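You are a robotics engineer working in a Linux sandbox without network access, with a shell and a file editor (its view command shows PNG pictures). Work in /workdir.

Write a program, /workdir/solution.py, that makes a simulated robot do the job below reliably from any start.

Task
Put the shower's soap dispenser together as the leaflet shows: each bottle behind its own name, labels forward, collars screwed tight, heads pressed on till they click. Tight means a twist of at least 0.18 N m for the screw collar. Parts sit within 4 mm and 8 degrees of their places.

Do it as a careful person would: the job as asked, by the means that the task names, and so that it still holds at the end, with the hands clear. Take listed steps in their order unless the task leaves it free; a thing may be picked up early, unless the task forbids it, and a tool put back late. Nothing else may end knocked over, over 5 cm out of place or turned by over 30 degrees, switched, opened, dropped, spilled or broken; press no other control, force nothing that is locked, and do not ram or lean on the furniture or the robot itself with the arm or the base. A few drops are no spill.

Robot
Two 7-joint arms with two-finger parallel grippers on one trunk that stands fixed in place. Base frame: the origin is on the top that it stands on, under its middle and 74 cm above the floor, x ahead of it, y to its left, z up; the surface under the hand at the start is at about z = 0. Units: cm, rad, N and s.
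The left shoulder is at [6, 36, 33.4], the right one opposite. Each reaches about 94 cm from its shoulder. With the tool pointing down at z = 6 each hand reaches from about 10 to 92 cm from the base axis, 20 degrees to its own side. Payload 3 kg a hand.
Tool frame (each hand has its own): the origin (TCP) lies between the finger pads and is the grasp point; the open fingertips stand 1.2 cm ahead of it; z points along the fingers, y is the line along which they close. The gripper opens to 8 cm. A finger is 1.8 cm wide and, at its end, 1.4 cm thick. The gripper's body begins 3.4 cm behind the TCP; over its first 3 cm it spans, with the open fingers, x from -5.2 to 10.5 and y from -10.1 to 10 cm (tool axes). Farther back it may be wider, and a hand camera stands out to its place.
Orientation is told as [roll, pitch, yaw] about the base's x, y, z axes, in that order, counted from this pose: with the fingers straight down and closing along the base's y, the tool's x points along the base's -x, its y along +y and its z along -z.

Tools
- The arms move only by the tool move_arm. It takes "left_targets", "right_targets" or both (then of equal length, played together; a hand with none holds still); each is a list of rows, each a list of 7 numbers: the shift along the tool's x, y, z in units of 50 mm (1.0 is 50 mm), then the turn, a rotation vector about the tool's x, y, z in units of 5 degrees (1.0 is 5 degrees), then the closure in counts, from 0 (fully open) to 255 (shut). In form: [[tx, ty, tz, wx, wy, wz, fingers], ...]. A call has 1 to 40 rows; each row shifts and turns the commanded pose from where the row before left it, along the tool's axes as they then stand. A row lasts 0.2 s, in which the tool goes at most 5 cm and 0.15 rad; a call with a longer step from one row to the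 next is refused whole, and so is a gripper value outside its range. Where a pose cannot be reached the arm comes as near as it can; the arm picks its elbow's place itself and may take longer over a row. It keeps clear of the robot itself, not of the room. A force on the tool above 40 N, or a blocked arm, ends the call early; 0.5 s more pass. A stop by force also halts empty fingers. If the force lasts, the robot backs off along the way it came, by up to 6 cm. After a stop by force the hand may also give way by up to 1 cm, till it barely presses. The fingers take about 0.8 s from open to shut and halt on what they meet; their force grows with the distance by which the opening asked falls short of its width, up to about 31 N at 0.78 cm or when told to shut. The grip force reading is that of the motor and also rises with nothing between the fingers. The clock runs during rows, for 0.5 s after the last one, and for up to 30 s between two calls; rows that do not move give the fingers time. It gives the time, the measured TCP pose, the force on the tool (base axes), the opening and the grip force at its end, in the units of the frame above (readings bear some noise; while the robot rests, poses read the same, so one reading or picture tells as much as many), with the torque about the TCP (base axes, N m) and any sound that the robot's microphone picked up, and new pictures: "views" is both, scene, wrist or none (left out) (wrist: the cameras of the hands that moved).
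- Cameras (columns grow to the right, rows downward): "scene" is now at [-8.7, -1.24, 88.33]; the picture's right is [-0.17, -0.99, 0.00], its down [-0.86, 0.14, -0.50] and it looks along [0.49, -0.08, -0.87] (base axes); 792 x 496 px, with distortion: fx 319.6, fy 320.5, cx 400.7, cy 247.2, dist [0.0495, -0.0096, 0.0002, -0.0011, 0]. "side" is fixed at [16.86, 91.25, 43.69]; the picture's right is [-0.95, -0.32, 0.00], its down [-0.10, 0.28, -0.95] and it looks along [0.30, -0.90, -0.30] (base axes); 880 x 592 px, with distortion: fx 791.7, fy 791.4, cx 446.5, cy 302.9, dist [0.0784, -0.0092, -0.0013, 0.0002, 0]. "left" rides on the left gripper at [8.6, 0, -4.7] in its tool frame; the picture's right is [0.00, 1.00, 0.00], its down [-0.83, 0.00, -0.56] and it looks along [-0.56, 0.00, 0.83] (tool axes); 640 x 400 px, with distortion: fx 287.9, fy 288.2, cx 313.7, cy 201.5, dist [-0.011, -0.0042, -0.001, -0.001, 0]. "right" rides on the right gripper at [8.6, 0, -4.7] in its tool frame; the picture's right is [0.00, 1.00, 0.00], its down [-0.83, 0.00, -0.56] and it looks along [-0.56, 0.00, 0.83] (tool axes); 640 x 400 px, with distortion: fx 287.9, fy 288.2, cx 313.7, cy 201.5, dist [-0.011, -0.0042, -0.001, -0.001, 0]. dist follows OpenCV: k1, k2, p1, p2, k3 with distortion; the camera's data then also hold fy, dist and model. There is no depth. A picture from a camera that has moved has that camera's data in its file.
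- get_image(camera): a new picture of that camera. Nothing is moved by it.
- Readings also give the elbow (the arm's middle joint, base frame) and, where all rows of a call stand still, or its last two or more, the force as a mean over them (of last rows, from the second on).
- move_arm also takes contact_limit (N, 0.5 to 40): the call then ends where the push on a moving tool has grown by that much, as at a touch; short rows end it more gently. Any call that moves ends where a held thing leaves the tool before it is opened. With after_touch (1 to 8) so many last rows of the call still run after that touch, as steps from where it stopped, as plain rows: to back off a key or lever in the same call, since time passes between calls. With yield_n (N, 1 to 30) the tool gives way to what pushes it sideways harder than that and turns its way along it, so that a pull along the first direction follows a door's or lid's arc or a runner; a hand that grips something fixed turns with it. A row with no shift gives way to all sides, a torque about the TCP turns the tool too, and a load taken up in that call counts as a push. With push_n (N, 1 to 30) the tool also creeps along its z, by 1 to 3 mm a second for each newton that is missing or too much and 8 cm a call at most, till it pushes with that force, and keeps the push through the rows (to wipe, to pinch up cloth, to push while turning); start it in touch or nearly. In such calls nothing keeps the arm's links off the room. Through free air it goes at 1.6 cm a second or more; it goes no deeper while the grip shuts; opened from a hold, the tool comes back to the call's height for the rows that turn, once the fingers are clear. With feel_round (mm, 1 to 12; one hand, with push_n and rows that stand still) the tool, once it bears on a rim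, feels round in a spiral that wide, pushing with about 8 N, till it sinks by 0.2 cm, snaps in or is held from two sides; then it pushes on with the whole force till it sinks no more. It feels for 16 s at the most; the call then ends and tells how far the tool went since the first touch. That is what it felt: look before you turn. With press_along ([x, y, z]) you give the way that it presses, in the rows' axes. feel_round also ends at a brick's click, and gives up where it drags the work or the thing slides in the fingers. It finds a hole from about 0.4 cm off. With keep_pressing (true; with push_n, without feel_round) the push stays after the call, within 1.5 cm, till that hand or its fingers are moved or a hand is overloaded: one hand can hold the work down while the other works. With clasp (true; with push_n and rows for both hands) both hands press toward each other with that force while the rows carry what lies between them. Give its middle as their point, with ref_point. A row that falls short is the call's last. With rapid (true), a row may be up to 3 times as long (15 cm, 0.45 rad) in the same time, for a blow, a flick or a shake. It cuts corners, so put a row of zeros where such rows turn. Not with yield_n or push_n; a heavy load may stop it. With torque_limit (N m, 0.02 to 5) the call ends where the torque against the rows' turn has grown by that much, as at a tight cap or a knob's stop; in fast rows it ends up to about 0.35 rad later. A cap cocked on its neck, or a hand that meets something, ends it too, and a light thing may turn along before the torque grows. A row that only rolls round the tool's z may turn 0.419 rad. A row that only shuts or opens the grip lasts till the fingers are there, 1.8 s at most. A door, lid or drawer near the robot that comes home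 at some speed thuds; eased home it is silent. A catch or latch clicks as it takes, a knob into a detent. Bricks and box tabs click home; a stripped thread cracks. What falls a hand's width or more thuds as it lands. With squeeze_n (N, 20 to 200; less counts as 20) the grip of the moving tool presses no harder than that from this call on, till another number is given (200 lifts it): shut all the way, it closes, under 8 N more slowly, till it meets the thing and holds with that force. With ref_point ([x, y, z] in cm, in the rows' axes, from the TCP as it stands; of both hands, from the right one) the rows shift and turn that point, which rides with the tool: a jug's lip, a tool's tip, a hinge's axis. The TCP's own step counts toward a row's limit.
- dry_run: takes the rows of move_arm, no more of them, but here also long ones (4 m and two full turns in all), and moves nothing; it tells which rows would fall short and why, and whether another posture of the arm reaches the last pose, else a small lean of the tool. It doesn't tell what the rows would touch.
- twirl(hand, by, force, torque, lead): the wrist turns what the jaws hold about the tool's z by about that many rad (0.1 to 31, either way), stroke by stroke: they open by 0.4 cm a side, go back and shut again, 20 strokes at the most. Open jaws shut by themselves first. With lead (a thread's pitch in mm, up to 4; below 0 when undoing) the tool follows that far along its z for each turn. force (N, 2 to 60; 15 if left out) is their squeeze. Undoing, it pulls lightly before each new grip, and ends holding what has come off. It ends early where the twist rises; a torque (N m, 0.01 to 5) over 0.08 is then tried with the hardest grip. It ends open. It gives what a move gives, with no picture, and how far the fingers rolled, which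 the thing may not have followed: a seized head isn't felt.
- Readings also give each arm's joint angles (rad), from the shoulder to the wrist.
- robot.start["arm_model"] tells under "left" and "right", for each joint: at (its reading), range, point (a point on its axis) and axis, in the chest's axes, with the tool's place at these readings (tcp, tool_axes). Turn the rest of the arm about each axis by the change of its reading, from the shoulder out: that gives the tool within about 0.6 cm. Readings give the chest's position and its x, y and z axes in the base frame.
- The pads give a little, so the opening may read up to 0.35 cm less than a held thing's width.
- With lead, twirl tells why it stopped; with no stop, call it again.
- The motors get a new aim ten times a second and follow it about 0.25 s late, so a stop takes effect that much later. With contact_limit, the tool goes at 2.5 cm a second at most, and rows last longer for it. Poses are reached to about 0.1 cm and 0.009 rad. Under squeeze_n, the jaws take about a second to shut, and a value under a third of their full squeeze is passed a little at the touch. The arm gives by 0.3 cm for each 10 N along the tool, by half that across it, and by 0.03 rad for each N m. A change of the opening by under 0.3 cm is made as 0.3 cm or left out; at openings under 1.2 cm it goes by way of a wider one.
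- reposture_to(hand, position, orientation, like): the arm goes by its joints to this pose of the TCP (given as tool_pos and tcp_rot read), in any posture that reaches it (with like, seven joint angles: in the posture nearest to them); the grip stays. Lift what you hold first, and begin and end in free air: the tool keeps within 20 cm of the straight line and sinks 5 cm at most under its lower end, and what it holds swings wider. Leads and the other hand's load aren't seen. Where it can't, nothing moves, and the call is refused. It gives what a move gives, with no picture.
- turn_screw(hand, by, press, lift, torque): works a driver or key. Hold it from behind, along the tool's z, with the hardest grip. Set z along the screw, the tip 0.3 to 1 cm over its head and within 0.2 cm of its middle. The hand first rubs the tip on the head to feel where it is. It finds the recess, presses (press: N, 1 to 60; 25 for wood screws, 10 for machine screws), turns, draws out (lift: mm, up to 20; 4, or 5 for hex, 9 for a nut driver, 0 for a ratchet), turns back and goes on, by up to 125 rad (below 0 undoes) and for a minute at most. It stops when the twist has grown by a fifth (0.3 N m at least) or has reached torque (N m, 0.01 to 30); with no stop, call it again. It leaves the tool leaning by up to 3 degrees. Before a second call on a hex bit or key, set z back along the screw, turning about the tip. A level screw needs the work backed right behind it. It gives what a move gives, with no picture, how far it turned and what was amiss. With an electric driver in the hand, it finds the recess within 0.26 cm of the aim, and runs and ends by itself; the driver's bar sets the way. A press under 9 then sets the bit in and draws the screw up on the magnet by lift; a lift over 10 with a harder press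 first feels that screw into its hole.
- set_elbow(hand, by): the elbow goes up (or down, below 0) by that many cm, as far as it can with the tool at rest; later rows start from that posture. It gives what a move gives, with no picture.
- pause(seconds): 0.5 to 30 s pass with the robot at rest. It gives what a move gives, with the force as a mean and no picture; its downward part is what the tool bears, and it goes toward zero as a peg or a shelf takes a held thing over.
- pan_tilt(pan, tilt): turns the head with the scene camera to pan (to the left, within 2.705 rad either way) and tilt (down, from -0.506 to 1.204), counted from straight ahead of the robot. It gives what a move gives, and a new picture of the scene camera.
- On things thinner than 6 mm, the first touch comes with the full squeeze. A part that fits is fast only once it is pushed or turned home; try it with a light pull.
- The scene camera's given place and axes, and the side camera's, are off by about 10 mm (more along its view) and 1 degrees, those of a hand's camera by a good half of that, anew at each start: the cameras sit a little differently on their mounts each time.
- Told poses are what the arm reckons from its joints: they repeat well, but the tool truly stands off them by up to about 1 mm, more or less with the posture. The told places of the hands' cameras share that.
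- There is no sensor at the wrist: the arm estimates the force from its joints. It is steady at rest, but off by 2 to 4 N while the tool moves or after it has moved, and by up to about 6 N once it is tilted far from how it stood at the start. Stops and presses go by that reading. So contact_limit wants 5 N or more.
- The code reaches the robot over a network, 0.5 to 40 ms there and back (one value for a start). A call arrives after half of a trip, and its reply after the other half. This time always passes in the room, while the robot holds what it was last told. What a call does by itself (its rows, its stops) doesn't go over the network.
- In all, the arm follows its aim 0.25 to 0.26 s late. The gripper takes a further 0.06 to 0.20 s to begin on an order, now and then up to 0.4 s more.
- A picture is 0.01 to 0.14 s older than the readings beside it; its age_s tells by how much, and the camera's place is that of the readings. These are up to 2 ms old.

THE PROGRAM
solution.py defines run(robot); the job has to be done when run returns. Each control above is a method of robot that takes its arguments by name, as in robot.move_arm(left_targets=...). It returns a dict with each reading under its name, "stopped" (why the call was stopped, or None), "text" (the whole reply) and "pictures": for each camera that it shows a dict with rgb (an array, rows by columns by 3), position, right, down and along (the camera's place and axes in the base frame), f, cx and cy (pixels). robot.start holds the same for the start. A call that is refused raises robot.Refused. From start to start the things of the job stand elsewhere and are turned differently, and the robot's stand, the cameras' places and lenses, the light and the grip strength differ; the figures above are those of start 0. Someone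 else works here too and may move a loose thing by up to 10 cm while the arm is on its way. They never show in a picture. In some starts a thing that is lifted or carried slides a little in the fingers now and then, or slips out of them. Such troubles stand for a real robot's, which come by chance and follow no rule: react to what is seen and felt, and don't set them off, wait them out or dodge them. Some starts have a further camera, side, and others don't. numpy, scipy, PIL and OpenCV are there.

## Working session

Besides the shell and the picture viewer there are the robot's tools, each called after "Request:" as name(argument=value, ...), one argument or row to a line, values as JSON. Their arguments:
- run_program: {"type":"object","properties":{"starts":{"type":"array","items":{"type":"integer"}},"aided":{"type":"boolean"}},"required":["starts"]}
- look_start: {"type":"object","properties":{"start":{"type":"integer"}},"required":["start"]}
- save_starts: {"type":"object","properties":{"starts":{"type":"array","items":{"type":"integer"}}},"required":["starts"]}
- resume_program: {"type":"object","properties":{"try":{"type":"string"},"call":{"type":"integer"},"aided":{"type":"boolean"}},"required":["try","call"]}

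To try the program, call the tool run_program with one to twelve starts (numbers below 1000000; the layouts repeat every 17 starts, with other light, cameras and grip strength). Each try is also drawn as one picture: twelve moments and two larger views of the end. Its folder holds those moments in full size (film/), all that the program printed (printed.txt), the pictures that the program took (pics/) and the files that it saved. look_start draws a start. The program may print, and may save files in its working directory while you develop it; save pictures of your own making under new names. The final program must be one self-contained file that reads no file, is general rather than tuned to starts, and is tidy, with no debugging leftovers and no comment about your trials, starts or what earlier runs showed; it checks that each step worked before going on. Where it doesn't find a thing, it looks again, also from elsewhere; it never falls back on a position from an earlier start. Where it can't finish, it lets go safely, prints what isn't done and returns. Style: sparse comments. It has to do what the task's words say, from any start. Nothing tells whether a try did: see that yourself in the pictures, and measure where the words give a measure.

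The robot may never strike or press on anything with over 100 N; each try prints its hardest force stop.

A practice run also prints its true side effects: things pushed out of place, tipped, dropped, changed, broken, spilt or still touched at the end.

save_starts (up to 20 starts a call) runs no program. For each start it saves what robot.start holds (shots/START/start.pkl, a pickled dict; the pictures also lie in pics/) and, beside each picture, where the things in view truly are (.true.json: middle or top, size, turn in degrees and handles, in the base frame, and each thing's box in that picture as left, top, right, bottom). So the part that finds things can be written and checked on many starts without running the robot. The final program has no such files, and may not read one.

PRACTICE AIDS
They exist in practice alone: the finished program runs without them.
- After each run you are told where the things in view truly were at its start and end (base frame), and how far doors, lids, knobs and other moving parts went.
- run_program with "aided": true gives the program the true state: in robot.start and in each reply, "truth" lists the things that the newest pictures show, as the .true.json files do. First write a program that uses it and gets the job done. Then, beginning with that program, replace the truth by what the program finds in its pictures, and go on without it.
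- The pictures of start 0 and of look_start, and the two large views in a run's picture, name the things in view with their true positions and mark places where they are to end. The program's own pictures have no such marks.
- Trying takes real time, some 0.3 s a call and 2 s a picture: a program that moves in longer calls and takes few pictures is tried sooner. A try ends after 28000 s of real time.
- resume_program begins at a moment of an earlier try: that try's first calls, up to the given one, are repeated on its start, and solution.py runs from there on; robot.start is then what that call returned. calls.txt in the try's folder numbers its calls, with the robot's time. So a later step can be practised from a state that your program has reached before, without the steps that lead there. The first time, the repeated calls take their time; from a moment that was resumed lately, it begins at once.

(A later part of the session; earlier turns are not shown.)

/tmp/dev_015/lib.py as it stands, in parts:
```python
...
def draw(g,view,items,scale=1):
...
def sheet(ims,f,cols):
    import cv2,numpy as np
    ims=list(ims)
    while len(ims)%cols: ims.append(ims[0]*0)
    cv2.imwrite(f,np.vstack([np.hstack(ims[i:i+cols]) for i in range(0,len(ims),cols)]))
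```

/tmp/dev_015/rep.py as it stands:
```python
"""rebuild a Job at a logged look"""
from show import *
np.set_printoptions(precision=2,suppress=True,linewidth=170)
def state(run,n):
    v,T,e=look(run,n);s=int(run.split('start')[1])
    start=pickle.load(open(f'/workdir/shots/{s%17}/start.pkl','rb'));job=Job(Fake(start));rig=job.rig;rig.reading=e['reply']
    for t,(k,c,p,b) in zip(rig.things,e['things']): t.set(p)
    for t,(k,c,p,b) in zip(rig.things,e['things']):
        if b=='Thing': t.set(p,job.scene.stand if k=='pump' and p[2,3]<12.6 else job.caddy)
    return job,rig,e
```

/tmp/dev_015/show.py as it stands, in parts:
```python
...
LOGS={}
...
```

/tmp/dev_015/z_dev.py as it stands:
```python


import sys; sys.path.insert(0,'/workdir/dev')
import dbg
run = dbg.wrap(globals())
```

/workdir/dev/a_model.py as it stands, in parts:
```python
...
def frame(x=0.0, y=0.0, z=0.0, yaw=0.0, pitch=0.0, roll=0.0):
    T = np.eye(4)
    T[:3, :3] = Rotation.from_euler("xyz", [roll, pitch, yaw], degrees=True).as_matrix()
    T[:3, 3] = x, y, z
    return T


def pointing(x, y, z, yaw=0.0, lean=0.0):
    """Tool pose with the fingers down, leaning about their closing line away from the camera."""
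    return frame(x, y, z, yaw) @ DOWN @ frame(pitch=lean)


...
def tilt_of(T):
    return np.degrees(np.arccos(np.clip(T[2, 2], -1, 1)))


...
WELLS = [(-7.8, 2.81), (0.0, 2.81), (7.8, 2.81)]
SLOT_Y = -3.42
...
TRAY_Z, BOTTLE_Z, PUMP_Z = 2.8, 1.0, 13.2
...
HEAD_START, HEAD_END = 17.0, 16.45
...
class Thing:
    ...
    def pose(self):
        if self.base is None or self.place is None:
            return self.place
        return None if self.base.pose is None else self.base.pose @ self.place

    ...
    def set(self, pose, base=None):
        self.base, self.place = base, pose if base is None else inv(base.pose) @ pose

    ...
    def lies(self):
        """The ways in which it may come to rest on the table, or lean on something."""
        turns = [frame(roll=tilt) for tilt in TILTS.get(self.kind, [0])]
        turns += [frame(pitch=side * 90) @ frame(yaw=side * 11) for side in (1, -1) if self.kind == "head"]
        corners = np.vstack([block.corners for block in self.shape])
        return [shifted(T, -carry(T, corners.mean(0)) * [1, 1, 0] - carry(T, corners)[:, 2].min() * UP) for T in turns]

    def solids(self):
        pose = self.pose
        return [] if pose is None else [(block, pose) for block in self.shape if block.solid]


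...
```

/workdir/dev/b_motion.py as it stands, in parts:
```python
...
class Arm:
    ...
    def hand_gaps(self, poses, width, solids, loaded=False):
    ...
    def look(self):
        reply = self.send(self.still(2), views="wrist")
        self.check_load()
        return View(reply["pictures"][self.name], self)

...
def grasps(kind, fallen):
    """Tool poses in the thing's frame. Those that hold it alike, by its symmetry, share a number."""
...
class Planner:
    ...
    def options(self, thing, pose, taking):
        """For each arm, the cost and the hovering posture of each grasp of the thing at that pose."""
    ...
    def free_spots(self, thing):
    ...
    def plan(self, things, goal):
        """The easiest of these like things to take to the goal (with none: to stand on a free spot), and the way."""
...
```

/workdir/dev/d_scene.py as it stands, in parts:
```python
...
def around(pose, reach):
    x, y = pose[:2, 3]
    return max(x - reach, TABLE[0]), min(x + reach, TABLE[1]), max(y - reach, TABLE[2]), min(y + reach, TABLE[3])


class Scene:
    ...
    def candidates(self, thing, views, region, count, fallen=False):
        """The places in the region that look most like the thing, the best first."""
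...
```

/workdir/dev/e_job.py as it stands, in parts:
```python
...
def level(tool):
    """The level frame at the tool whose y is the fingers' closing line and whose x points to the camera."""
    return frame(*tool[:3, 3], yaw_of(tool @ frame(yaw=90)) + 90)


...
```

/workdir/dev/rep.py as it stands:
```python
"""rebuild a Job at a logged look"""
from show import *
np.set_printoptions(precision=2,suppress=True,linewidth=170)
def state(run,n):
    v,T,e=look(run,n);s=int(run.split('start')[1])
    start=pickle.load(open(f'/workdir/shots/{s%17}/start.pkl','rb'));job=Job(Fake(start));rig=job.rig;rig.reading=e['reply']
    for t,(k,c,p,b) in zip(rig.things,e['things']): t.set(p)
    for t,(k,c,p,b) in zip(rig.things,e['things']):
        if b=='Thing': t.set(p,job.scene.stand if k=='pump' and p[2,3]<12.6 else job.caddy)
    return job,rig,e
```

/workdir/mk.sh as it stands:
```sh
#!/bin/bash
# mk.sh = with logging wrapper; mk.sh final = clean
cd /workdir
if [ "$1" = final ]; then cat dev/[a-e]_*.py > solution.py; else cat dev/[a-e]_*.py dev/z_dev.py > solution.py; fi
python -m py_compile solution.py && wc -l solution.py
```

View /workdir/v/a.png

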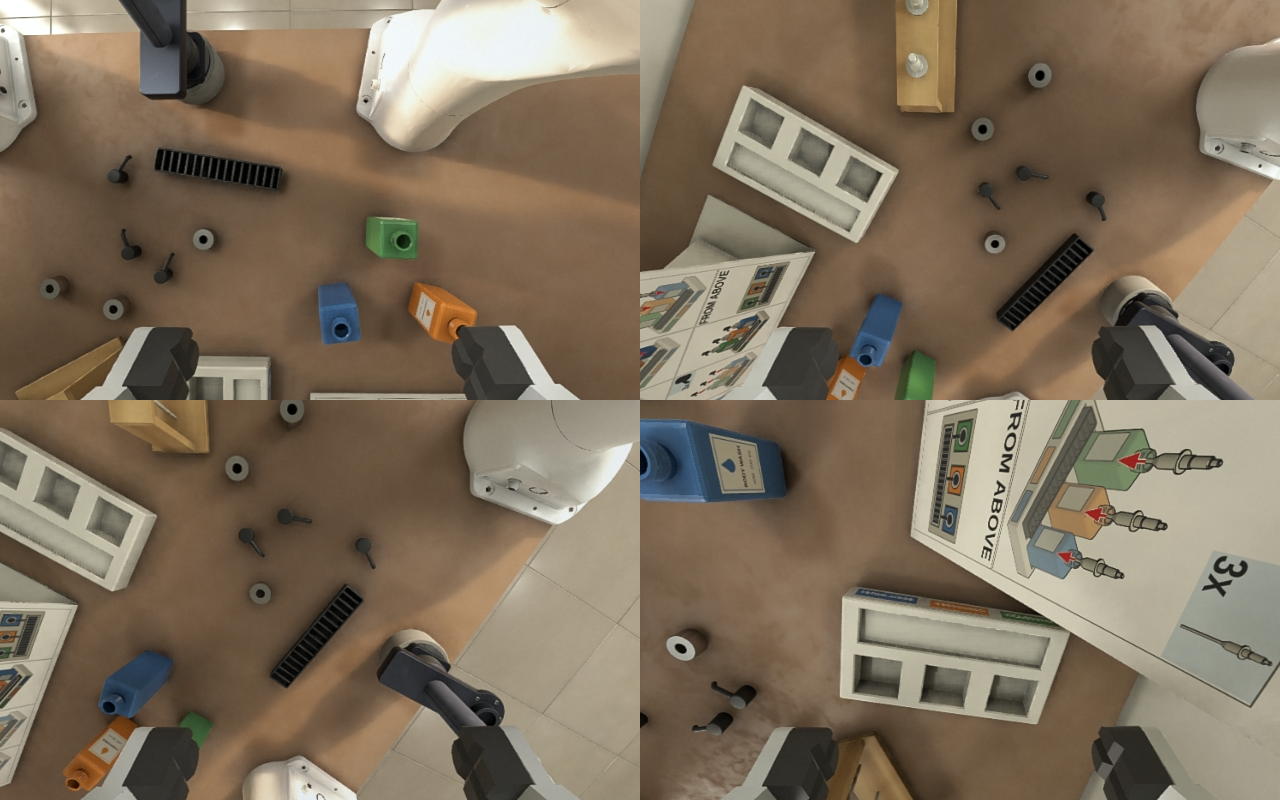

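```bash
cd /workdir/dev; cat > t31.py <<'E'
from rep import *
for run,colour,ns in (('015_start2','green',[20,21,22]),('015_start11','blue',[36,37,38])):
    job,rig,e=state(run,ns[0]);sc=job.scene;b=sc.bottles[colour];vs=[look(run,n)[0] for n in ns]
    b.set(sc.candidates(b,vs,around(vs[-1].camera,34),12,True)[0].pose);G=grasps('bottle',True);tools=b.pose@G.tools
    sheet([draw(globals(),v,[(b,b.pose,rig.solids(b))]) for v in vs[:2]],f'/workdir/v/{colour}.png',2)
    takes=job.planner.options(b,b.pose,True);stop=frame(*job.planner.free_spots(b)[0]);there=[job.planner.options(b,stop@frame(yaw=y),True) for y in range(0,360,90)]
    print(run,b.pose[:3,2],stop[:3,3])
    for i in np.flatnonzero((tools[:,2,2]<-.45)&(np.abs(tools[:,2,1])<.3)&(G.tools[:,2,3]<10)):
        a=rig.arms[0];own=[(bl,b.pose) for bl in b.shape if bl.solid]
        print(i,'lean',round(np.degrees(np.arctan2(G.tools[i][2,0],-G.tools[i][2,2]))),'world',round(np.degrees(np.arctan2(tools[i][2,0],-tools[i][2,2]))),'hand',a.hand_gaps(tools[i:i+1],7.2,rig.solids(b))[0].round(1),'own',a.hand_gaps(tools[i:i+1],7.2,own)[0].round(1),'take',[t[0][i].round(1).item() for t in takes],'put',[min(t[k][0][i] for t in there).round(1).item() for k in(0,1)])
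    del LOGS[run]
E
python t31.py; cd ../v; python -c "
import cv2,numpy as np;cv2.imwrite('a.png',np.vstack([cv2.imread('green.png'),cv2.imread('blue.png')]))"
```

```text
015_start2 [0.59 0.81 0.  ] [37. 27.  0.]
17 lean 30 world -60 hand -50.8 own -50.8 take [inf, inf] put [0.8, 0.9]
25 lean 45 world -45 hand -26.9 own -26.9 take [inf, inf] put [0.6, 1.0]
43 lean -30 world 60 hand -1.6 own -1.6 take [inf, inf] put [0.8, 0.9]
51 lean -45 world 45 hand -0.3 own 1.0 take [inf, inf] put [0.6, 1.0]
59 lean -60 world 30 hand -0.2 own 1.1 take [inf, inf] put [0.6, 4.2]
67 lean -75 world 15 hand -0.1 own 0.9 take [inf, inf] put [inf, inf]
73 lean 60 world -30 hand -0.2 own 0.4 take [inf, inf] put [0.6, inf]
81 lean 75 world -15 hand -0.1 own 0.9 take [inf, inf] put [inf, inf]
015_start11 [0.54 0.34 0.77] [34.  0.  0.]
1 lean 0 world -39 hand -1.2 own 0.9 take [inf, inf] put [0.7, 0.7]
3 lean 0 world 39 hand -0.3 own 0.9 take [inf, inf] put [0.7, 0.7]
9 lean 15 world -24 hand -1.1 own 0.8 take [inf, inf] put [0.9, 0.9]
11 lean 15 world 54 hand -0.9 own 0.8 take [inf, inf] put [0.9, 0.9]
17 lean 30 world -9 hand -0.6 own 0.8 take [inf, inf] put [0.9, 0.9]
25 lean 45 world 6 hand -0.3 own 1.0 take [inf, inf] put [0.7, 0.7]
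33 lean -15 world -54 hand -0.9 own 0.8 take [inf, inf] put [0.9, 0.9]
35 lean -15 world 24 hand -0.2 own 0.8 take [inf, inf] put [0.9, 0.9]
43 lean -30 world 9 hand -0.3 own 0.8 take [inf, inf] put [0.9, 0.9]
51 lean -45 world -6 hand 0.4 own 1.0 take [1.8, 1.8] put [0.8, 0.8]
59 lean -60 world -21 hand 1.8 own 1.1 take [0.7, 0.5] put [0.8, 0.8]
67 lean -75 world -36 hand 1.9 own 0.9 take [1.5, 0.8] put [inf, inf]
73 lean 60 world 21 hand -0.2 own 1.1 take [inf, inf] put [0.7, 0.7]
81 lean 75 world 36 hand 0.9 own 0.9 take [1.3, 0.8] put [inf, inf]
```

View /workdir/v/a.png

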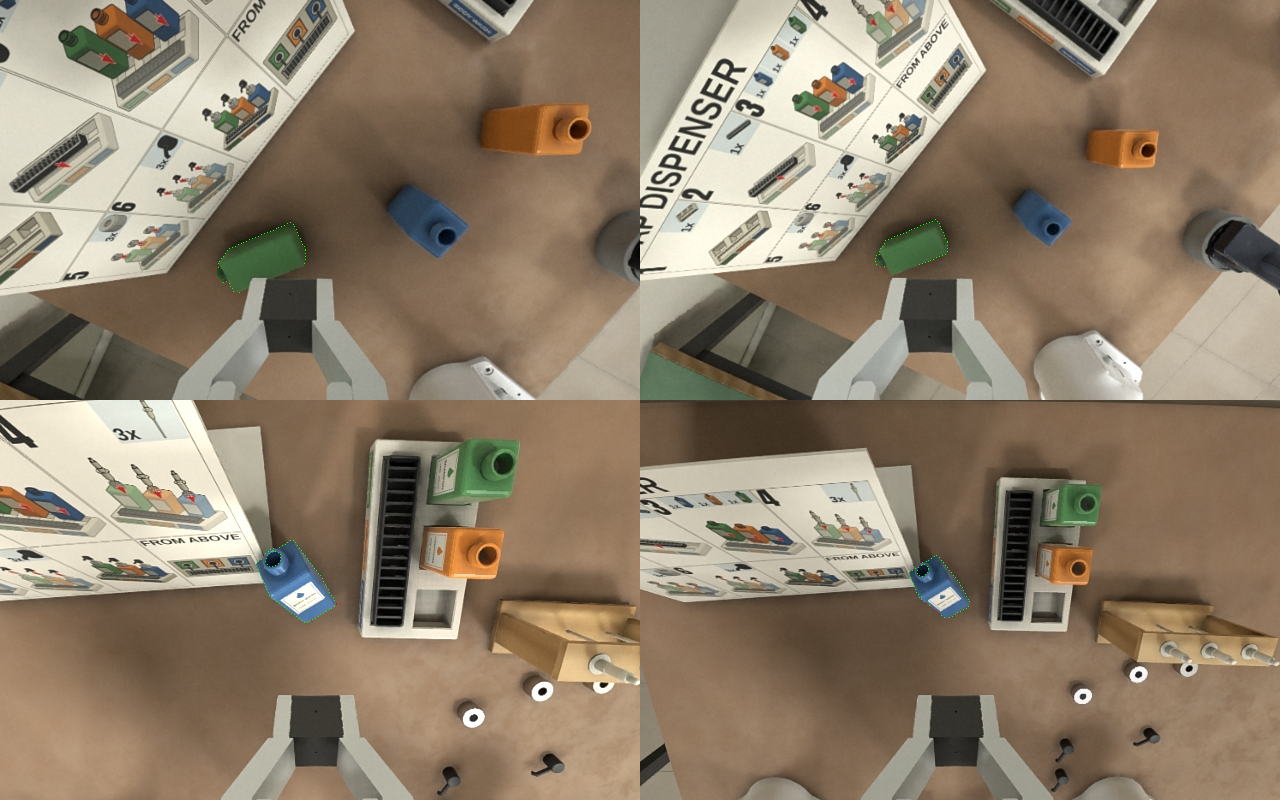

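```bash
cd /workdir
./mk.sh; cd dev; timeout 500 python - <<'E'
from rep import *
job,rig,e=state('015_start3',12);sc=job.scene
for things,seat in (([sc.tray],frame(0,SLOT_Y,TRAY_Z)),(sc.heads,frame(*WELLS[0],HEAD_END)),(sc.pumps,frame(*WELLS[0],PUMP_Z))):
    t0=time.time();t,p=job.planner.plan(things,job.caddy.pose@seat);print(t.name,p.cost,p.stop,time.time()-t0)
for t in rig.things[3:]: print(t.name,[(round(tilt_of(l)),l[:3,3].round(1).tolist()) for l in t.lies()][:4])
print(level(pointing(0,0,0,30,20))[:3,:3].round(2),pointing(0,0,0,30,20)[:3,:3].round(2))
E
```

```text
1473 solution.py
tray 4.58303528757702 None 0.6920077800750732
head 2.7430630510686624 None 1.878312110900879
pump 2.711071024921329 None 4.2543299198150635
green bottle [(0, [-0.0, 0.0, 0.0]), (25, [-0.0, 3.4, 1.0]), (45, [-0.0, 5.6, 1.6]), (68, [-0.0, 7.4, 2.2])]
orange bottle [(0, [-0.0, 0.0, 0.0]), (25, [-0.0, 3.4, 1.0]), (45, [-0.0, 5.6, 1.6]), (68, [-0.0, 7.4, 2.2])]
blue bottle [(0, [-0.0, 0.0, 0.0]), (25, [-0.0, 3.4, 1.0]), (45, [-0.0, 5.6, 1.6]), (68, [-0.0, 7.4, 2.2])]
tray [(0, [0.0, 0.0, 0.0]), (90, [0.0, 1.1, 1.9]), (180, [0.0, 0.0, 2.1])]
pump [(40, [0.0, -0.2, 8.4]), (65, [0.0, -0.2, 4.8]), (85, [0.0, -0.2, 1.2])]
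pump [(40, [0.0, -0.2, 8.4]), (65, [0.0, -0.2, 4.8]), (85, [0.0, -0.2, 1.2])]
pump [(40, [0.0, -0.2, 8.4]), (65, [0.0, -0.2, 4.8]), (85, [0.0, -0.2, 1.2])]
collar [(0, [-0.0, 0.0, 0.0]), (90, [-0.0, 1.4, 1.7]), (180, [-0.0, 0.0, 1.9])]
collar [(0, [-0.0, 0.0, 0.0]), (90, [-0.0, 1.4, 1.7]), (180, [-0.0, 0.0, 1.9])]
collar [(0, [-0.0, 0.0, 0.0]), (90, [-0.0, 1.4, 1.7]), (180, [-0.0, 0.0, 1.9])]
head [(0, [-0.0, 1.8, 0.0]), (180, [-0.0, -1.8, 2.1]), (90, [-1.4, 1.7, 1.1]), (90, [1.4, 1.7, 1.1])]
head [(0, [-0.0, 1.8, 0.0]), (180, [-0.0, -1.8, 2.1]), (90, [-1.4, 1.7, 1.1]), (90, [1.4, 1.7, 1.1])]
head [(0, [-0.0, 1.8, 0.0]), (180, [-0.0, -1.8, 2.1]), (90, [-1.4, 1.7, 1.1]), (90, [1.4, 1.7, 1.1])]
[[-0.87  0.5   0.  ]
 [-0.5  -0.87  0.  ]
 [ 0.    0.    1.  ]] [[-0.81 -0.5  -0.3 ]
 [-0.47  0.87 -0.17]
 [ 0.34  0.   -0.94]]
```

Request:
run_program(
  starts=[1,9,8,12,2,11,5,4,6,13,14,16],
  aided=true,
)

```text
start 1: the program ran to its end; ended at 1295 s after 758 calls; force stops 0; side effects: none; picture: runs/016_start1/film.png
truly, at the start (base frame, cm): dispenser caddy middle [58.0, 5.6, 1.8], turned 179.0 degrees; drip tray middle [15.8, 4.4, 1.1], turned 80.0 degrees; green dispenser bottle middle [26.1, 30.4, 6.1], turned -93.0 degrees; dip pump middle [48.1, -14.0, 8.8], turned -62.0 degrees; orange dispenser bottle middle [37.2, 37.5, 6.1], turned -14.0 degrees; dip pump middle [50.9, -19.3, 8.8], turned -62.0 degrees; blue dispenser bottle middle [36.8, 22.7, 6.1], turned 96.0 degrees; dip pump middle [53.7, -24.7, 8.8], turned -62.0 degrees; screw collar middle [26.9, 2.0, 1.0], turned 118.0 degrees; pump head middle [31.4, -4.2, 1.1], turned -114.0 degrees; screw collar middle [37.9, -12.4, 1.0], turned 99.0 degrees; pump head middle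 [27.6, -10.4, 1.1], turned -71.0 degrees; screw collar middle [34.6, -22.7, 1.0], turned 60.0 degrees; pump head middle [15.5, -11.3, 1.1], turned -123.0 degrees; leaflet middle [62.1, 39.5, 13.3], turned -91.0 degrees; pump stand middle [50.9, -19.3, 6.1], turned -62.0 degrees
truly, at the end (base frame, cm): dispenser caddy middle [58.0, 5.6, 1.8], turned 179.0 degrees; drip tray middle [58.1, 8.9, 3.9], turned 179.0 degrees; green dispenser bottle middle [65.8, 2.6, 7.1], turned 179.0 degrees; dip pump middle [50.2, 2.9, 9.8], turned -44.0 degrees; orange dispenser bottle middle [58.0, 2.8, 7.1], turned 179.0 degrees; dip pump middle [58.0, 2.9, 9.8], turned -46.0 degrees; blue dispenser bottle middle [50.2, 2.9, 7.1], turned -179.0 degrees; dip pump middle [65.9, 2.6, 9.8], turned -47.0 degrees; screw collar middle [65.8, 2.6, 12.7], turned 139.0 degrees; pump head middle [31.4, -4.2, 1.1], turned -114.0 degrees; screw collar middle [50.2, 2.9, 12.7], turned 110.0 degrees; pump head middle [66.0, 4.1, 17.5], turned 175.0 degrees; screw collar middle [58.0, 2.8, 12.7], turned 84.0 degrees; pump head middle [58.0, 4.3, 18.2], turned 178.0 degrees
Not done: putting the head in its place, and what comes after it; the head cannot be put down

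start 9: the program ran to its end; ended at 1296 s after 744 calls; force stops 0; side effects: none; picture: runs/016_start9/film.png
truly, at the start (base frame, cm): dispenser caddy middle [54.9, 3.4, 1.8], turned -6.0 degrees; drip tray middle [29.6, 15.7, 1.1], turned -67.0 degrees; green dispenser bottle middle [44.2, 40.9, 6.1], turned 52.0 degrees; dip pump middle [44.5, -11.7, 8.8], turned -80.0 degrees; orange dispenser bottle middle [25.7, 30.1, 6.1], turned -99.0 degrees; dip pump middle [45.5, -17.6, 8.8], turned -80.0 degrees; blue dispenser bottle middle [47.9, 22.4, 6.1], turned 172.0 degrees; dip pump middle [46.5, -23.5, 8.8], turned -80.0 degrees; screw collar middle [35.3, -2.8, 1.0], turned 98.0 degrees; pump head middle [25.7, -1.4, 1.1], turned -56.0 degrees; screw collar middle [35.1, -13.0, 1.0], turned 72.0 degrees; pump head middle [20.6, -12.6, 1.1], turned 168.0 degrees; screw collar middle [35.4, -24.9, 1.0], turned 55.0 degrees; pump head middle [16.3, -21.3, 1.1], turned 54.0 degrees; leaflet middle [65.3, 40.7, 13.3], turned -85.0 degrees; pump stand middle [45.5, -17.6, 6.1], turned -80.0 degrees
truly, at the end (base frame, cm): dispenser caddy middle [54.9, 3.4, 1.8], turned -6.0 degrees; drip tray middle [54.6, 0.0, 3.9], turned 174.0 degrees; green dispenser bottle middle [47.4, 7.0, 7.1], turned -6.0 degrees; dip pump middle [60.1, 5.6, 10.4], turned -52.0 degrees; orange dispenser bottle middle [54.8, 6.2, 7.3], turned -6.0 degrees; dip pump middle [54.6, 6.2, 10.0], turned -54.0 degrees; blue dispenser bottle middle [61.5, 5.4, 8.1], turned -6.0 degrees; dip pump middle [47.4, 7.0, 9.8], turned -56.0 degrees; screw collar middle [47.4, 7.0, 12.7], turned 128.0 degrees; pump head middle [47.2, 5.5, 17.5], turned -5.0 degrees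; screw collar middle [54.4, 6.2, 12.9], turned 111.0 degrees; pump head middle [53.9, 4.7, 17.6], turned -5.0 degrees; screw collar middle [58.5, 5.7, 12.9], turned 102.0 degrees; pump head middle [76.9, 1.9, 1.1], turned 134.0 degrees
Not done: putting the head in its place, and what comes after it; the head cannot be put down

start 8: the program ran to its end; ended at 1127 s after 630 calls; force stops 0; side effects: none; picture: runs/016_start8/film.png
truly, at the start (base frame, cm): dispenser caddy middle [40.5, 0.8, 1.8], turned -65.0 degrees; drip tray middle [18.3, 12.4, 1.1], turned -95.0 degrees; green dispenser bottle middle [37.8, 20.5, 6.1], turned -85.0 degrees; dip pump middle [50.2, -23.1, 8.8], turned -73.0 degrees; orange dispenser bottle middle [32.5, 30.1, 6.1], turned -102.0 degrees; dip pump middle [51.9, -28.8, 8.8], turned -73.0 degrees; blue dispenser bottle middle [45.7, 26.0, 6.1], turned -15.0 degrees; dip pump middle [53.7, -34.6, 8.8], turned -73.0 degrees; screw collar middle [35.5, -21.2, 1.0], turned 101.0 degrees; pump head middle [16.6, -11.4, 1.1], turned -126.0 degrees; screw collar middle [40.1, -31.5, 1.0], turned 82.0 degrees; pump head middle [24.2, -23.4, 1.1], turned -72.0 degrees; screw collar middle [33.3, -28.7, 1.0], turned 104.0 degrees; pump head middle [24.1, -29.4, 1.1], turned -109.0 degrees; pump stand middle [51.9, -28.8, 6.1], turned -73.0 degrees; leaflet middle [65.5, 33.4, 13.3], turned -87.0 degrees
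truly, at the end (base frame, cm): dispenser caddy middle [40.5, 0.8, 1.8], turned -65.0 degrees; drip tray middle [37.4, -0.7, 3.9], turned -65.0 degrees; green dispenser bottle middle [39.8, 9.1, 7.1], turned -65.0 degrees; dip pump middle [46.4, -5.1, 9.8], turned -38.0 degrees; orange dispenser bottle middle [43.1, 2.0, 7.1], turned -64.0 degrees; dip pump middle [43.0, 2.0, 9.8], turned -37.0 degrees; blue dispenser bottle middle [46.3, -5.1, 7.1], turned -64.0 degrees; dip pump middle [39.8, 9.1, 9.8], turned -20.0 degrees; screw collar middle [39.8, 9.1, 12.7], turned 115.0 degrees; pump head middle [38.5, 8.5, 18.1], turned -66.0 degrees; screw collar middle [46.3, -5.1, 12.7], turned 104.0 degrees; pump head middle [24.2, -23.4, 1.1], turned -72.0 degrees; screw collar middle [43.1, 2.0, 12.7], turned 120.0 degrees; pump head middle [24.1, -29.4, 1.1], turned -109.0 degrees
Not done: putting the head in its place, and what comes after it; the head cannot be put down

start 12: the program ran to its end; ended at 1252 s after 677 calls; force stops 0; side effects: none; picture: runs/016_start12/film.png
truly, at the start (base frame, cm): dispenser caddy middle [33.4, 7.7, 1.8], turned 178.0 degrees; drip tray middle [14.8, -17.4, 1.1], turned -69.0 degrees; green dispenser bottle middle [45.5, 39.9, 6.1], turned -152.0 degrees; dip pump middle [51.8, -6.1, 8.8], turned -80.0 degrees; orange dispenser bottle middle [20.5, 33.0, 6.1], turned 77.0 degrees; dip pump middle [52.9, -12.0, 8.8], turned -80.0 degrees; blue dispenser bottle middle [32.9, 35.0, 6.1], turned 178.0 degrees; dip pump middle [54.0, -17.9, 8.8], turned -80.0 degrees; screw collar middle [37.8, -7.6, 1.0], turned -172.0 degrees; pump head middle [28.8, -5.8, 1.1], turned -90.0 degrees; screw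 collar middle [36.2, -14.4, 1.0], turned 62.0 degrees; pump head middle [27.0, -12.6, 1.1], turned -63.0 degrees; screw collar middle [43.1, -23.4, 1.0], turned 128.0 degrees; pump head middle [31.3, -26.3, 1.1], turned -114.0 degrees; leaflet middle [67.7, 26.4, 13.3], turned -86.0 degrees; pump stand middle [52.9, -12.0, 6.1], turned -80.0 degrees
truly, at the end (base frame, cm): dispenser caddy middle [33.4, 7.7, 1.8], turned 178.0 degrees; drip tray middle [33.5, 11.0, 3.9], turned 178.0 degrees; green dispenser bottle middle [41.1, 4.6, 7.1], turned 178.0 degrees; dip pump middle [25.4, 5.1, 9.8], turned -48.0 degrees; orange dispenser bottle middle [33.3, 4.9, 7.1], turned 178.0 degrees; dip pump middle [33.3, 5.0, 9.8], turned -37.0 degrees; blue dispenser bottle middle [25.5, 5.2, 7.1], turned 179.0 degrees; dip pump middle [41.1, 4.6, 9.8], turned -49.0 degrees; screw collar middle [33.3, 4.9, 12.7], turned 178.0 degrees; pump head middle [28.8, -5.8, 1.1], turned -90.0 degrees; screw collar middle [41.1, 4.6, 12.7], turned 70.0 degrees; pump head middle [41.1, 6.0, 18.0], turned -180.0 degrees; screw collar middle [25.5, 5.2, 12.7], turned 165.0 degrees; pump head middle [31.3, -26.3, 1.1], turned -114.0 degrees
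Not done: putting the head in its place, and what comes after it; the head cannot be put down

start 2: the program ran to its end; ended at 976 s after 472 calls; force stops 0; side effects: none; picture: runs/016_start2/film.png
truly, at the start (base frame, cm): dispenser caddy middle [46.0, -17.8, 1.8], turned 177.0 degrees; drip tray middle [19.0, -18.7, 1.1], turned 26.0 degrees; green dispenser bottle middle [44.7, 18.5, 6.1], turned -61.0 degrees; dip pump middle [46.0, -40.2, 8.8], turned -81.0 degrees; orange dispenser bottle middle [27.0, -3.0, 6.1], turned 32.0 degrees; dip pump middle [47.0, -46.2, 8.8], turned -81.0 degrees; blue dispenser bottle middle [31.5, 11.8, 6.1], turned 172.0 degrees; dip pump middle [47.9, -52.1, 8.8], turned -81.0 degrees; screw collar middle [33.1, -32.2, 1.0], turned 90.0 degrees; pump head middle [22.9, -33.6, 1.1], turned -64.0 degrees; screw collar middle [39.0, -31.5, 1.0], turned 75.0 degrees; pump head middle [25.9, -41.4, 1.1], turned 91.0 degrees; screw collar middle [34.0, -49.9, 1.0], turned 81.0 degrees; pump head middle [33.5, -43.4, 1.1], turned -72.0 degrees; pump stand middle [47.0, -46.2, 6.1], turned -81.0 degrees; leaflet middle [62.8, 15.9, 13.3], turned -100.0 degrees
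truly, at the end (base frame, cm): dispenser caddy middle [46.0, -17.8, 1.8], turned 177.0 degrees; drip tray middle [46.2, -14.4, 3.9], turned -3.0 degrees; green dispenser bottle middle [53.7, -20.9, 7.1], turned 177.0 degrees; dip pump middle [38.0, -20.1, 9.8], turned -46.0 degrees; orange dispenser bottle middle [45.8, -20.6, 7.1], turned 177.0 degrees; dip pump middle [45.8, -20.6, 9.8], turned -49.0 degrees; blue dispenser bottle middle [38.0, -20.1, 7.1], turned 178.0 degrees; dip pump middle [53.7, -21.0, 9.8], turned -50.0 degrees; screw collar middle [53.7, -20.9, 12.7], turned 97.0 degrees; pump head middle [22.9, -33.6, 1.1], turned -64.0 degrees; screw collar middle [45.8, -20.6, 12.7], turned 80.0 degrees; pump head middle [45.9, -19.0, 17.3], turned 177.0 degrees; screw collar middle [38.0, -20.1, 12.7], turned 132.0 degrees; pump head middle [53.8, -19.5, 17.5], turned 176.0 degrees
Not done: putting the head in its place, and what comes after it; the head cannot be put down

start 11: the program ran to its end; ended at 777 s after 359 calls; force stops 0; side effects: none; picture: runs/016_start11/film.png
truly, at the start (base frame, cm): dispenser caddy middle [58.9, -14.2, 1.8], turned 179.0 degrees; drip tray middle [24.0, -9.6, 1.1], turned -127.0 degrees; green dispenser bottle middle [44.9, 18.8, 6.1], turned -10.0 degrees; dip pump middle [47.5, -31.3, 8.8], turned -93.0 degrees; orange dispenser bottle middle [33.2, 7.7, 6.1], turned -35.0 degrees; dip pump middle [47.2, -37.3, 8.8], turned -93.0 degrees; blue dispenser bottle middle [51.2, -1.4, 6.1], turned -60.0 degrees; dip pump middle [47.0, -43.3, 8.8], turned -93.0 degrees; screw collar middle [33.4, -25.5, 1.0], turned 102.0 degrees; pump head middle [20.3, -23.3, 1.1], turned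 -117.0 degrees; screw collar middle [37.9, -35.3, 1.0], turned 167.0 degrees; pump head middle [12.9, -23.1, 1.1], turned -115.0 degrees; screw collar middle [39.0, -44.6, 1.0], turned 91.0 degrees; pump head middle [23.2, -39.6, 1.1], turned -150.0 degrees; pump stand middle [47.2, -37.3, 6.1], turned -93.0 degrees; leaflet middle [62.1, 25.7, 13.3], turned -86.0 degrees
truly, at the end (base frame, cm): dispenser caddy middle [58.9, -14.2, 1.8], turned 179.0 degrees; drip tray middle [59.1, -10.9, 3.9], turned 178.0 degrees; green dispenser bottle middle [66.7, -17.2, 7.1], turned 180.0 degrees; dip pump middle [51.0, -16.9, 9.8], turned -77.0 degrees; orange dispenser bottle middle [58.9, -17.0, 7.1], turned 178.0 degrees; dip pump middle [58.9, -17.0, 9.8], turned -100.0 degrees; blue dispenser bottle middle [51.1, -16.8, 7.1], turned 179.0 degrees; dip pump middle [66.7, -17.2, 9.8], turned -67.0 degrees; screw collar middle [66.7, -17.2, 12.7], turned 126.0 degrees; pump head middle [20.3, -23.3, 1.1], turned -117.0 degrees; screw collar middle [58.9, -17.0, 12.7], turned -161.0 degrees; pump head middle [12.9, -23.1, 1.1], turned -115.0 degrees; screw collar middle [38.9, -44.5, 1.0], turned 92.0 degrees; pump head middle [23.2, -39.6, 1.1], turned -150.0 degrees
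Not done: putting the collar in its place, and what comes after it; the collar cannot be put down

start 5: the program ran to its end; ended at 801 s after 398 calls; force stops 0; side effects: none; picture: runs/016_start5/film.png
truly, at the start (base frame, cm): dispenser caddy middle [44.9, -17.0, 1.8], turned -176.0 degrees; drip tray middle [26.8, -4.5, 1.1], turned 173.0 degrees; green dispenser bottle middle [40.4, 25.9, 6.1], turned -100.0 degrees; dip pump middle [43.0, -35.3, 8.8], turned -79.0 degrees; orange dispenser bottle middle [22.8, 7.3, 6.1], turned -112.0 degrees; dip pump middle [44.2, -41.2, 8.8], turned -79.0 degrees; blue dispenser bottle middle [33.2, 15.5, 6.1], turned -134.0 degrees; dip pump middle [45.4, -47.1, 8.8], turned -79.0 degrees; screw collar middle [27.1, -18.4, 1.0], turned 115.0 degrees; pump head middle [17.4, -21.5, 1.1], turned -83.0 degrees; screw collar middle [34.3, -33.2, 1.0], turned 106.0 degrees; pump head middle [21.0, -26.6, 1.1], turned -113.0 degrees; screw collar middle [32.4, -43.1, 1.0], turned 82.0 degrees; pump head middle [25.2, -42.7, 1.1], turned -97.0 degrees; leaflet middle [66.3, 17.6, 13.3], turned -82.0 degrees; pump stand middle [44.2, -41.2, 6.1], turned -79.0 degrees
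truly, at the end (base frame, cm): dispenser caddy middle [44.9, -17.0, 1.8], turned -176.0 degrees; drip tray middle [44.8, -13.6, 3.9], turned -176.0 degrees; green dispenser bottle middle [52.9, -19.2, 7.1], turned -175.0 degrees; dip pump middle [37.4, -20.3, 9.8], turned -56.0 degrees; orange dispenser bottle middle [45.2, -19.8, 7.1], turned -175.0 degrees; dip pump middle [45.1, -19.8, 9.8], turned -56.0 degrees; blue dispenser bottle middle [37.4, -20.3, 7.1], turned -176.0 degrees; dip pump middle [52.9, -19.3, 9.8], turned -41.0 degrees; screw collar middle [52.9, -19.2, 12.7], turned 129.0 degrees; pump head middle [17.4, -21.5, 1.1], turned -83.0 degrees; screw collar middle [27.2, 48.2, 1.7], turned -39.0 degrees; pump head middle [21.0, -26.6, 1.1], turned -113.0 degrees; screw collar middle [45.2, -19.8, 12.7], turned 16.0 degrees; pump head middle [25.2, -42.7, 1.1], turned -97.0 degrees
Not done: putting the collar in its place, and what comes after it; the collar cannot be put down

start 4: the program ran to its end; ended at 1026 s after 523 calls; force stops 0; side effects: none; picture: runs/016_start4/film.png
truly, at the start (base frame, cm): dispenser caddy middle [39.5, -15.0, 1.8], turned -90.0 degrees; drip tray middle [25.7, -17.1, 1.1], turned 86.0 degrees; green dispenser bottle middle [44.6, 14.6, 6.1], turned 123.0 degrees; dip pump middle [50.2, -35.8, 8.8], turned -95.0 degrees; orange dispenser bottle middle [36.4, 14.7, 6.1], turned -99.0 degrees; dip pump middle [49.7, -41.8, 8.8], turned -95.0 degrees; blue dispenser bottle middle [31.9, 5.4, 6.1], turned -58.0 degrees; dip pump middle [49.2, -47.8, 8.8], turned -95.0 degrees; screw collar middle [32.8, -31.9, 1.0], turned -3.0 degrees; pump head middle [21.5, -31.6, 1.1],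 turned -119.0 degrees; screw collar middle [40.7, -37.2, 1.0], turned 98.0 degrees; pump head middle [26.5, -37.4, 1.1], turned -73.0 degrees; screw collar middle [38.5, -44.1, 1.0], turned 94.0 degrees; pump head middle [26.7, -47.0, 1.1], turned -93.0 degrees; leaflet middle [64.4, 1.1, 13.3], turned -100.0 degrees; pump stand middle [49.7, -41.8, 6.1], turned -95.0 degrees
truly, at the end (base frame, cm): dispenser caddy middle [39.5, -15.0, 1.8], turned -90.0 degrees; drip tray middle [36.1, -14.9, 3.9], turned 90.0 degrees; green dispenser bottle middle [42.4, -7.2, 7.1], turned -90.0 degrees; dip pump middle [42.3, -22.8, 9.8], turned -74.0 degrees; orange dispenser bottle middle [42.4, -15.0, 7.1], turned -90.0 degrees; dip pump middle [42.4, -15.0, 9.8], turned -61.0 degrees; blue dispenser bottle middle [42.4, -22.9, 7.1], turned -90.0 degrees; dip pump middle [42.3, -7.2, 9.8], turned -46.0 degrees; screw collar middle [42.4, -7.2, 12.7], turned 7.0 degrees; pump head middle [40.9, -22.8, 17.5], turned -90.0 degrees; screw collar middle [42.4, -15.0, 12.7], turned 109.0 degrees; pump head middle [40.9, -15.0, 17.5], turned -89.0 degrees; screw collar middle [42.4, -22.9, 12.7], turned 104.0 degrees; pump head middle [40.8, -7.2, 17.5], turned -89.0 degrees

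start 6: the program ran to its end; ended at 738 s after 332 calls; force stops 0; side effects: none; picture: runs/016_start6/film.png
truly, at the start (base frame, cm): dispenser caddy middle [47.1, -8.7, 1.8], turned -91.0 degrees; drip tray middle [27.8, -12.8, 1.1], turned -115.0 degrees; green dispenser bottle middle [49.0, 17.8, 6.1], turned 107.0 degrees; dip pump middle [45.4, -33.4, 8.8], turned -60.0 degrees; orange dispenser bottle middle [27.1, 12.4, 6.1], turned -88.0 degrees; dip pump middle [48.3, -38.6, 8.8], turned -60.0 degrees; blue dispenser bottle middle [33.5, 4.7, 6.1], turned 173.0 degrees; dip pump middle [51.3, -43.8, 8.8], turned -60.0 degrees; screw collar middle [32.3, -28.5, 1.0], turned 94.0 degrees; pump head middle [22.0, -25.8, 1.1], turned -87.0 degrees; screw collar middle [34.9, -36.7, 1.0], turned 78.0 degrees; pump head middle [25.2, -30.8, 1.1], turned -63.0 degrees; screw collar middle [33.2, -45.4, 1.0], turned 109.0 degrees; pump head middle [26.7, -41.5, 1.1], turned -105.0 degrees; leaflet middle [69.1, 12.9, 13.3], turned -93.0 degrees; pump stand middle [48.3, -38.6, 6.1], turned -60.0 degrees
truly, at the end (base frame, cm): dispenser caddy middle [47.1, -8.7, 1.8], turned -91.0 degrees; drip tray middle [43.7, -8.5, 3.9], turned -91.0 degrees; green dispenser bottle middle [50.1, -1.0, 7.1], turned -91.0 degrees; dip pump middle [49.8, -16.6, 9.8], turned -47.0 degrees; orange dispenser bottle middle [49.9, -8.8, 7.1], turned -91.0 degrees; dip pump middle [49.9, -8.8, 9.8], turned -37.0 degrees; blue dispenser bottle middle [49.7, -16.6, 7.1], turned -91.0 degrees; dip pump middle [50.1, -0.9, 9.8], turned -18.0 degrees; screw collar middle [50.1, -1.0, 12.7], turned 117.0 degrees; pump head middle [22.0, -25.8,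 1.1], turned -87.0 degrees; screw collar middle [34.8, -36.8, 1.0], turned 78.0 degrees; pump head middle [25.2, -30.8, 1.1], turned -63.0 degrees; screw collar middle [49.9, -8.8, 12.7], turned -167.0 degrees; pump head middle [26.7, -41.5, 1.1], turned -105.0 degrees
Not done: putting the collar in its place, and what comes after it; the collar cannot be put down

start 13: the program ran to its end; ended at 1199 s after 670 calls; force stops 0; side effects: none; picture: runs/016_start13/film.png
truly, at the start (base frame, cm): dispenser caddy middle [32.4, -1.8, 1.8], turned 124.0 degrees; drip tray middle [50.7, -5.2, 1.1], turned -88.0 degrees; green dispenser bottle middle [30.0, 30.4, 6.1], turned -71.0 degrees; dip pump middle [51.1, -24.7, 8.8], turned -85.0 degrees; orange dispenser bottle middle [30.7, 18.1, 6.1], turned -126.0 degrees; dip pump middle [51.6, -30.7, 8.8], turned -85.0 degrees; blue dispenser bottle middle [40.2, 17.2, 6.1], turned -43.0 degrees; dip pump middle [52.2, -36.7, 8.8], turned -85.0 degrees; screw collar middle [35.4, -22.1, 1.0], turned 118.0 degrees; pump head middle [26.8, -25.1, 1.1], turned -106.0 degrees; screw collar middle [42.7, -26.0, 1.0], turned 80.0 degrees; pump head middle [20.5, -29.7, 1.1], turned -91.0 degrees; screw collar middle [36.8, -31.8, 1.0], turned -73.0 degrees; pump head middle [23.3, -35.6, 1.1], turned -67.0 degrees; leaflet middle [65.8, 21.6, 13.3], turned -86.0 degrees; pump stand middle [51.6, -30.7, 6.1], turned -85.0 degrees
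truly, at the end (base frame, cm): dispenser caddy middle [32.4, -1.8, 1.8], turned 124.0 degrees; drip tray middle [35.1, 0.1, 3.9], turned -56.0 degrees; green dispenser bottle middle [34.4, -9.8, 7.1], turned -146.0 degrees; dip pump middle [25.8, 3.1, 9.8], turned -42.0 degrees; orange dispenser bottle middle [30.1, -3.4, 7.1], turned 125.0 degrees; dip pump middle [30.1, -3.4, 9.8], turned -41.0 degrees; blue dispenser bottle middle [25.7, 3.1, 7.1], turned 123.0 degrees; dip pump middle [34.4, -9.8, 9.8], turned -47.0 degrees; screw collar middle [34.4, -9.8, 12.7], turned 112.0 degrees; pump head middle [35.6, -9.1, 18.2], turned 122.0 degrees; screw collar middle [25.7, 3.1, 12.7], turned 92.0 degrees; pump head middle [20.5, -29.7, 1.1], turned -91.0 degrees; screw collar middle [30.1, -3.4, 12.7], turned -73.0 degrees; pump head middle [23.3, -35.6, 1.1], turned -67.0 degrees
Not done: putting the head in its place, and what comes after it; the head cannot be put down

start 14: the program ran to its end; ended at 1215 s after 677 calls; force stops 14, the hardest at 88 N; side effects: none; picture: runs/016_start14/film.png
truly, at the start (base frame, cm): dispenser caddy middle [41.4, 2.1, 1.8], turned -80.0 degrees; drip tray middle [23.5, -3.1, 1.1], turned 87.0 degrees; green dispenser bottle middle [53.2, 29.1, 6.1], turned -2.0 degrees; dip pump middle [46.1, -24.9, 8.8], turned -92.0 degrees; orange dispenser bottle middle [21.2, 15.0, 6.1], turned -134.0 degrees; dip pump middle [45.9, -30.9, 8.8], turned -92.0 degrees; blue dispenser bottle middle [42.9, 26.4, 6.1], turned 78.0 degrees; dip pump middle [45.7, -36.9, 8.8], turned -92.0 degrees; screw collar middle [32.7, -15.0, 1.0], turned 62.0 degrees; pump head middle [14.9, -6.7, 1.1], turned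 -71.0 degrees; screw collar middle [31.6, -25.5, 1.0], turned 78.0 degrees; pump head middle [12.4, -14.9, 1.1], turned -70.0 degrees; screw collar middle [34.8, -35.2, 1.0], turned 78.0 degrees; pump head middle [14.6, -23.1, 1.1], turned -126.0 degrees; pump stand middle [45.9, -30.9, 6.1], turned -92.0 degrees; leaflet middle [69.6, 26.4, 13.3], turned -88.0 degrees
truly, at the end (base frame, cm): dispenser caddy middle [41.4, 2.1, 1.8], turned -80.0 degrees; drip tray middle [38.0, 1.6, 3.9], turned 100.0 degrees; green dispenser bottle middle [36.1, 35.8, 6.1], turned -76.0 degrees; dip pump middle [45.4, -5.1, 9.8], turned -60.0 degrees; orange dispenser bottle middle [44.1, 2.5, 7.1], turned -79.0 degrees; dip pump middle [44.1, 2.5, 9.8], turned -54.0 degrees; blue dispenser bottle middle [45.5, -5.1, 7.1], turned -78.0 degrees; dip pump middle [36.1, 35.8, 8.8], turned -31.0 degrees; screw collar middle [36.1, 35.8, 11.7], turned 90.0 degrees; pump head middle [34.7, 35.5, 16.5], turned -75.0 degrees; screw collar middle [44.1, 2.5, 12.7], turned 130.0 degrees; pump head middle [12.4, -14.9, 1.1], turned -70.0 degrees; screw collar middle [45.5, -5.1, 12.7], turned 82.0 degrees; pump head middle [14.6, -23.1, 1.1], turned -126.0 degrees
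Not done: putting the head in its place, and what comes after it; the head cannot be put down

start 16: the program ran to its end; ended at 879 s after 484 calls; force stops 0; side effects: none; picture: runs/016_start16/film.png
truly, at the start (base frame, cm): dispenser caddy middle [38.4, 0.9, 1.8], turned 83.0 degrees; drip tray middle [24.6, -3.9, 1.1], turned -104.0 degrees; green dispenser bottle middle [41.8, 31.8, 6.1], turned -110.0 degrees; dip pump middle [53.4, -20.7, 8.8], turned -88.0 degrees; orange dispenser bottle middle [24.6, 12.4, 6.1], turned -133.0 degrees; dip pump middle [53.6, -26.7, 8.8], turned -88.0 degrees; blue dispenser bottle middle [37.2, 21.3, 6.1], turned -162.0 degrees; dip pump middle [53.8, -32.7, 8.8], turned -88.0 degrees; screw collar middle [40.4, -17.4, 1.0], turned 96.0 degrees; pump head middle [27.5, -18.1, 1.1], turned -105.0 degrees; screw collar middle [34.1, -19.0, 1.0], turned 100.0 degrees; pump head middle [29.6, -26.4, 1.1], turned -136.0 degrees; screw collar middle [42.8, -23.2, 1.0], turned 67.0 degrees; pump head middle [13.2, -24.7, 1.1], turned -65.0 degrees; leaflet middle [66.7, 30.4, 13.3], turned -92.0 degrees; pump stand middle [53.6, -26.7, 6.1], turned -88.0 degrees
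truly, at the end (base frame, cm): 
Not done: putting the collar in its place, and what comes after it; it fails again and again
```

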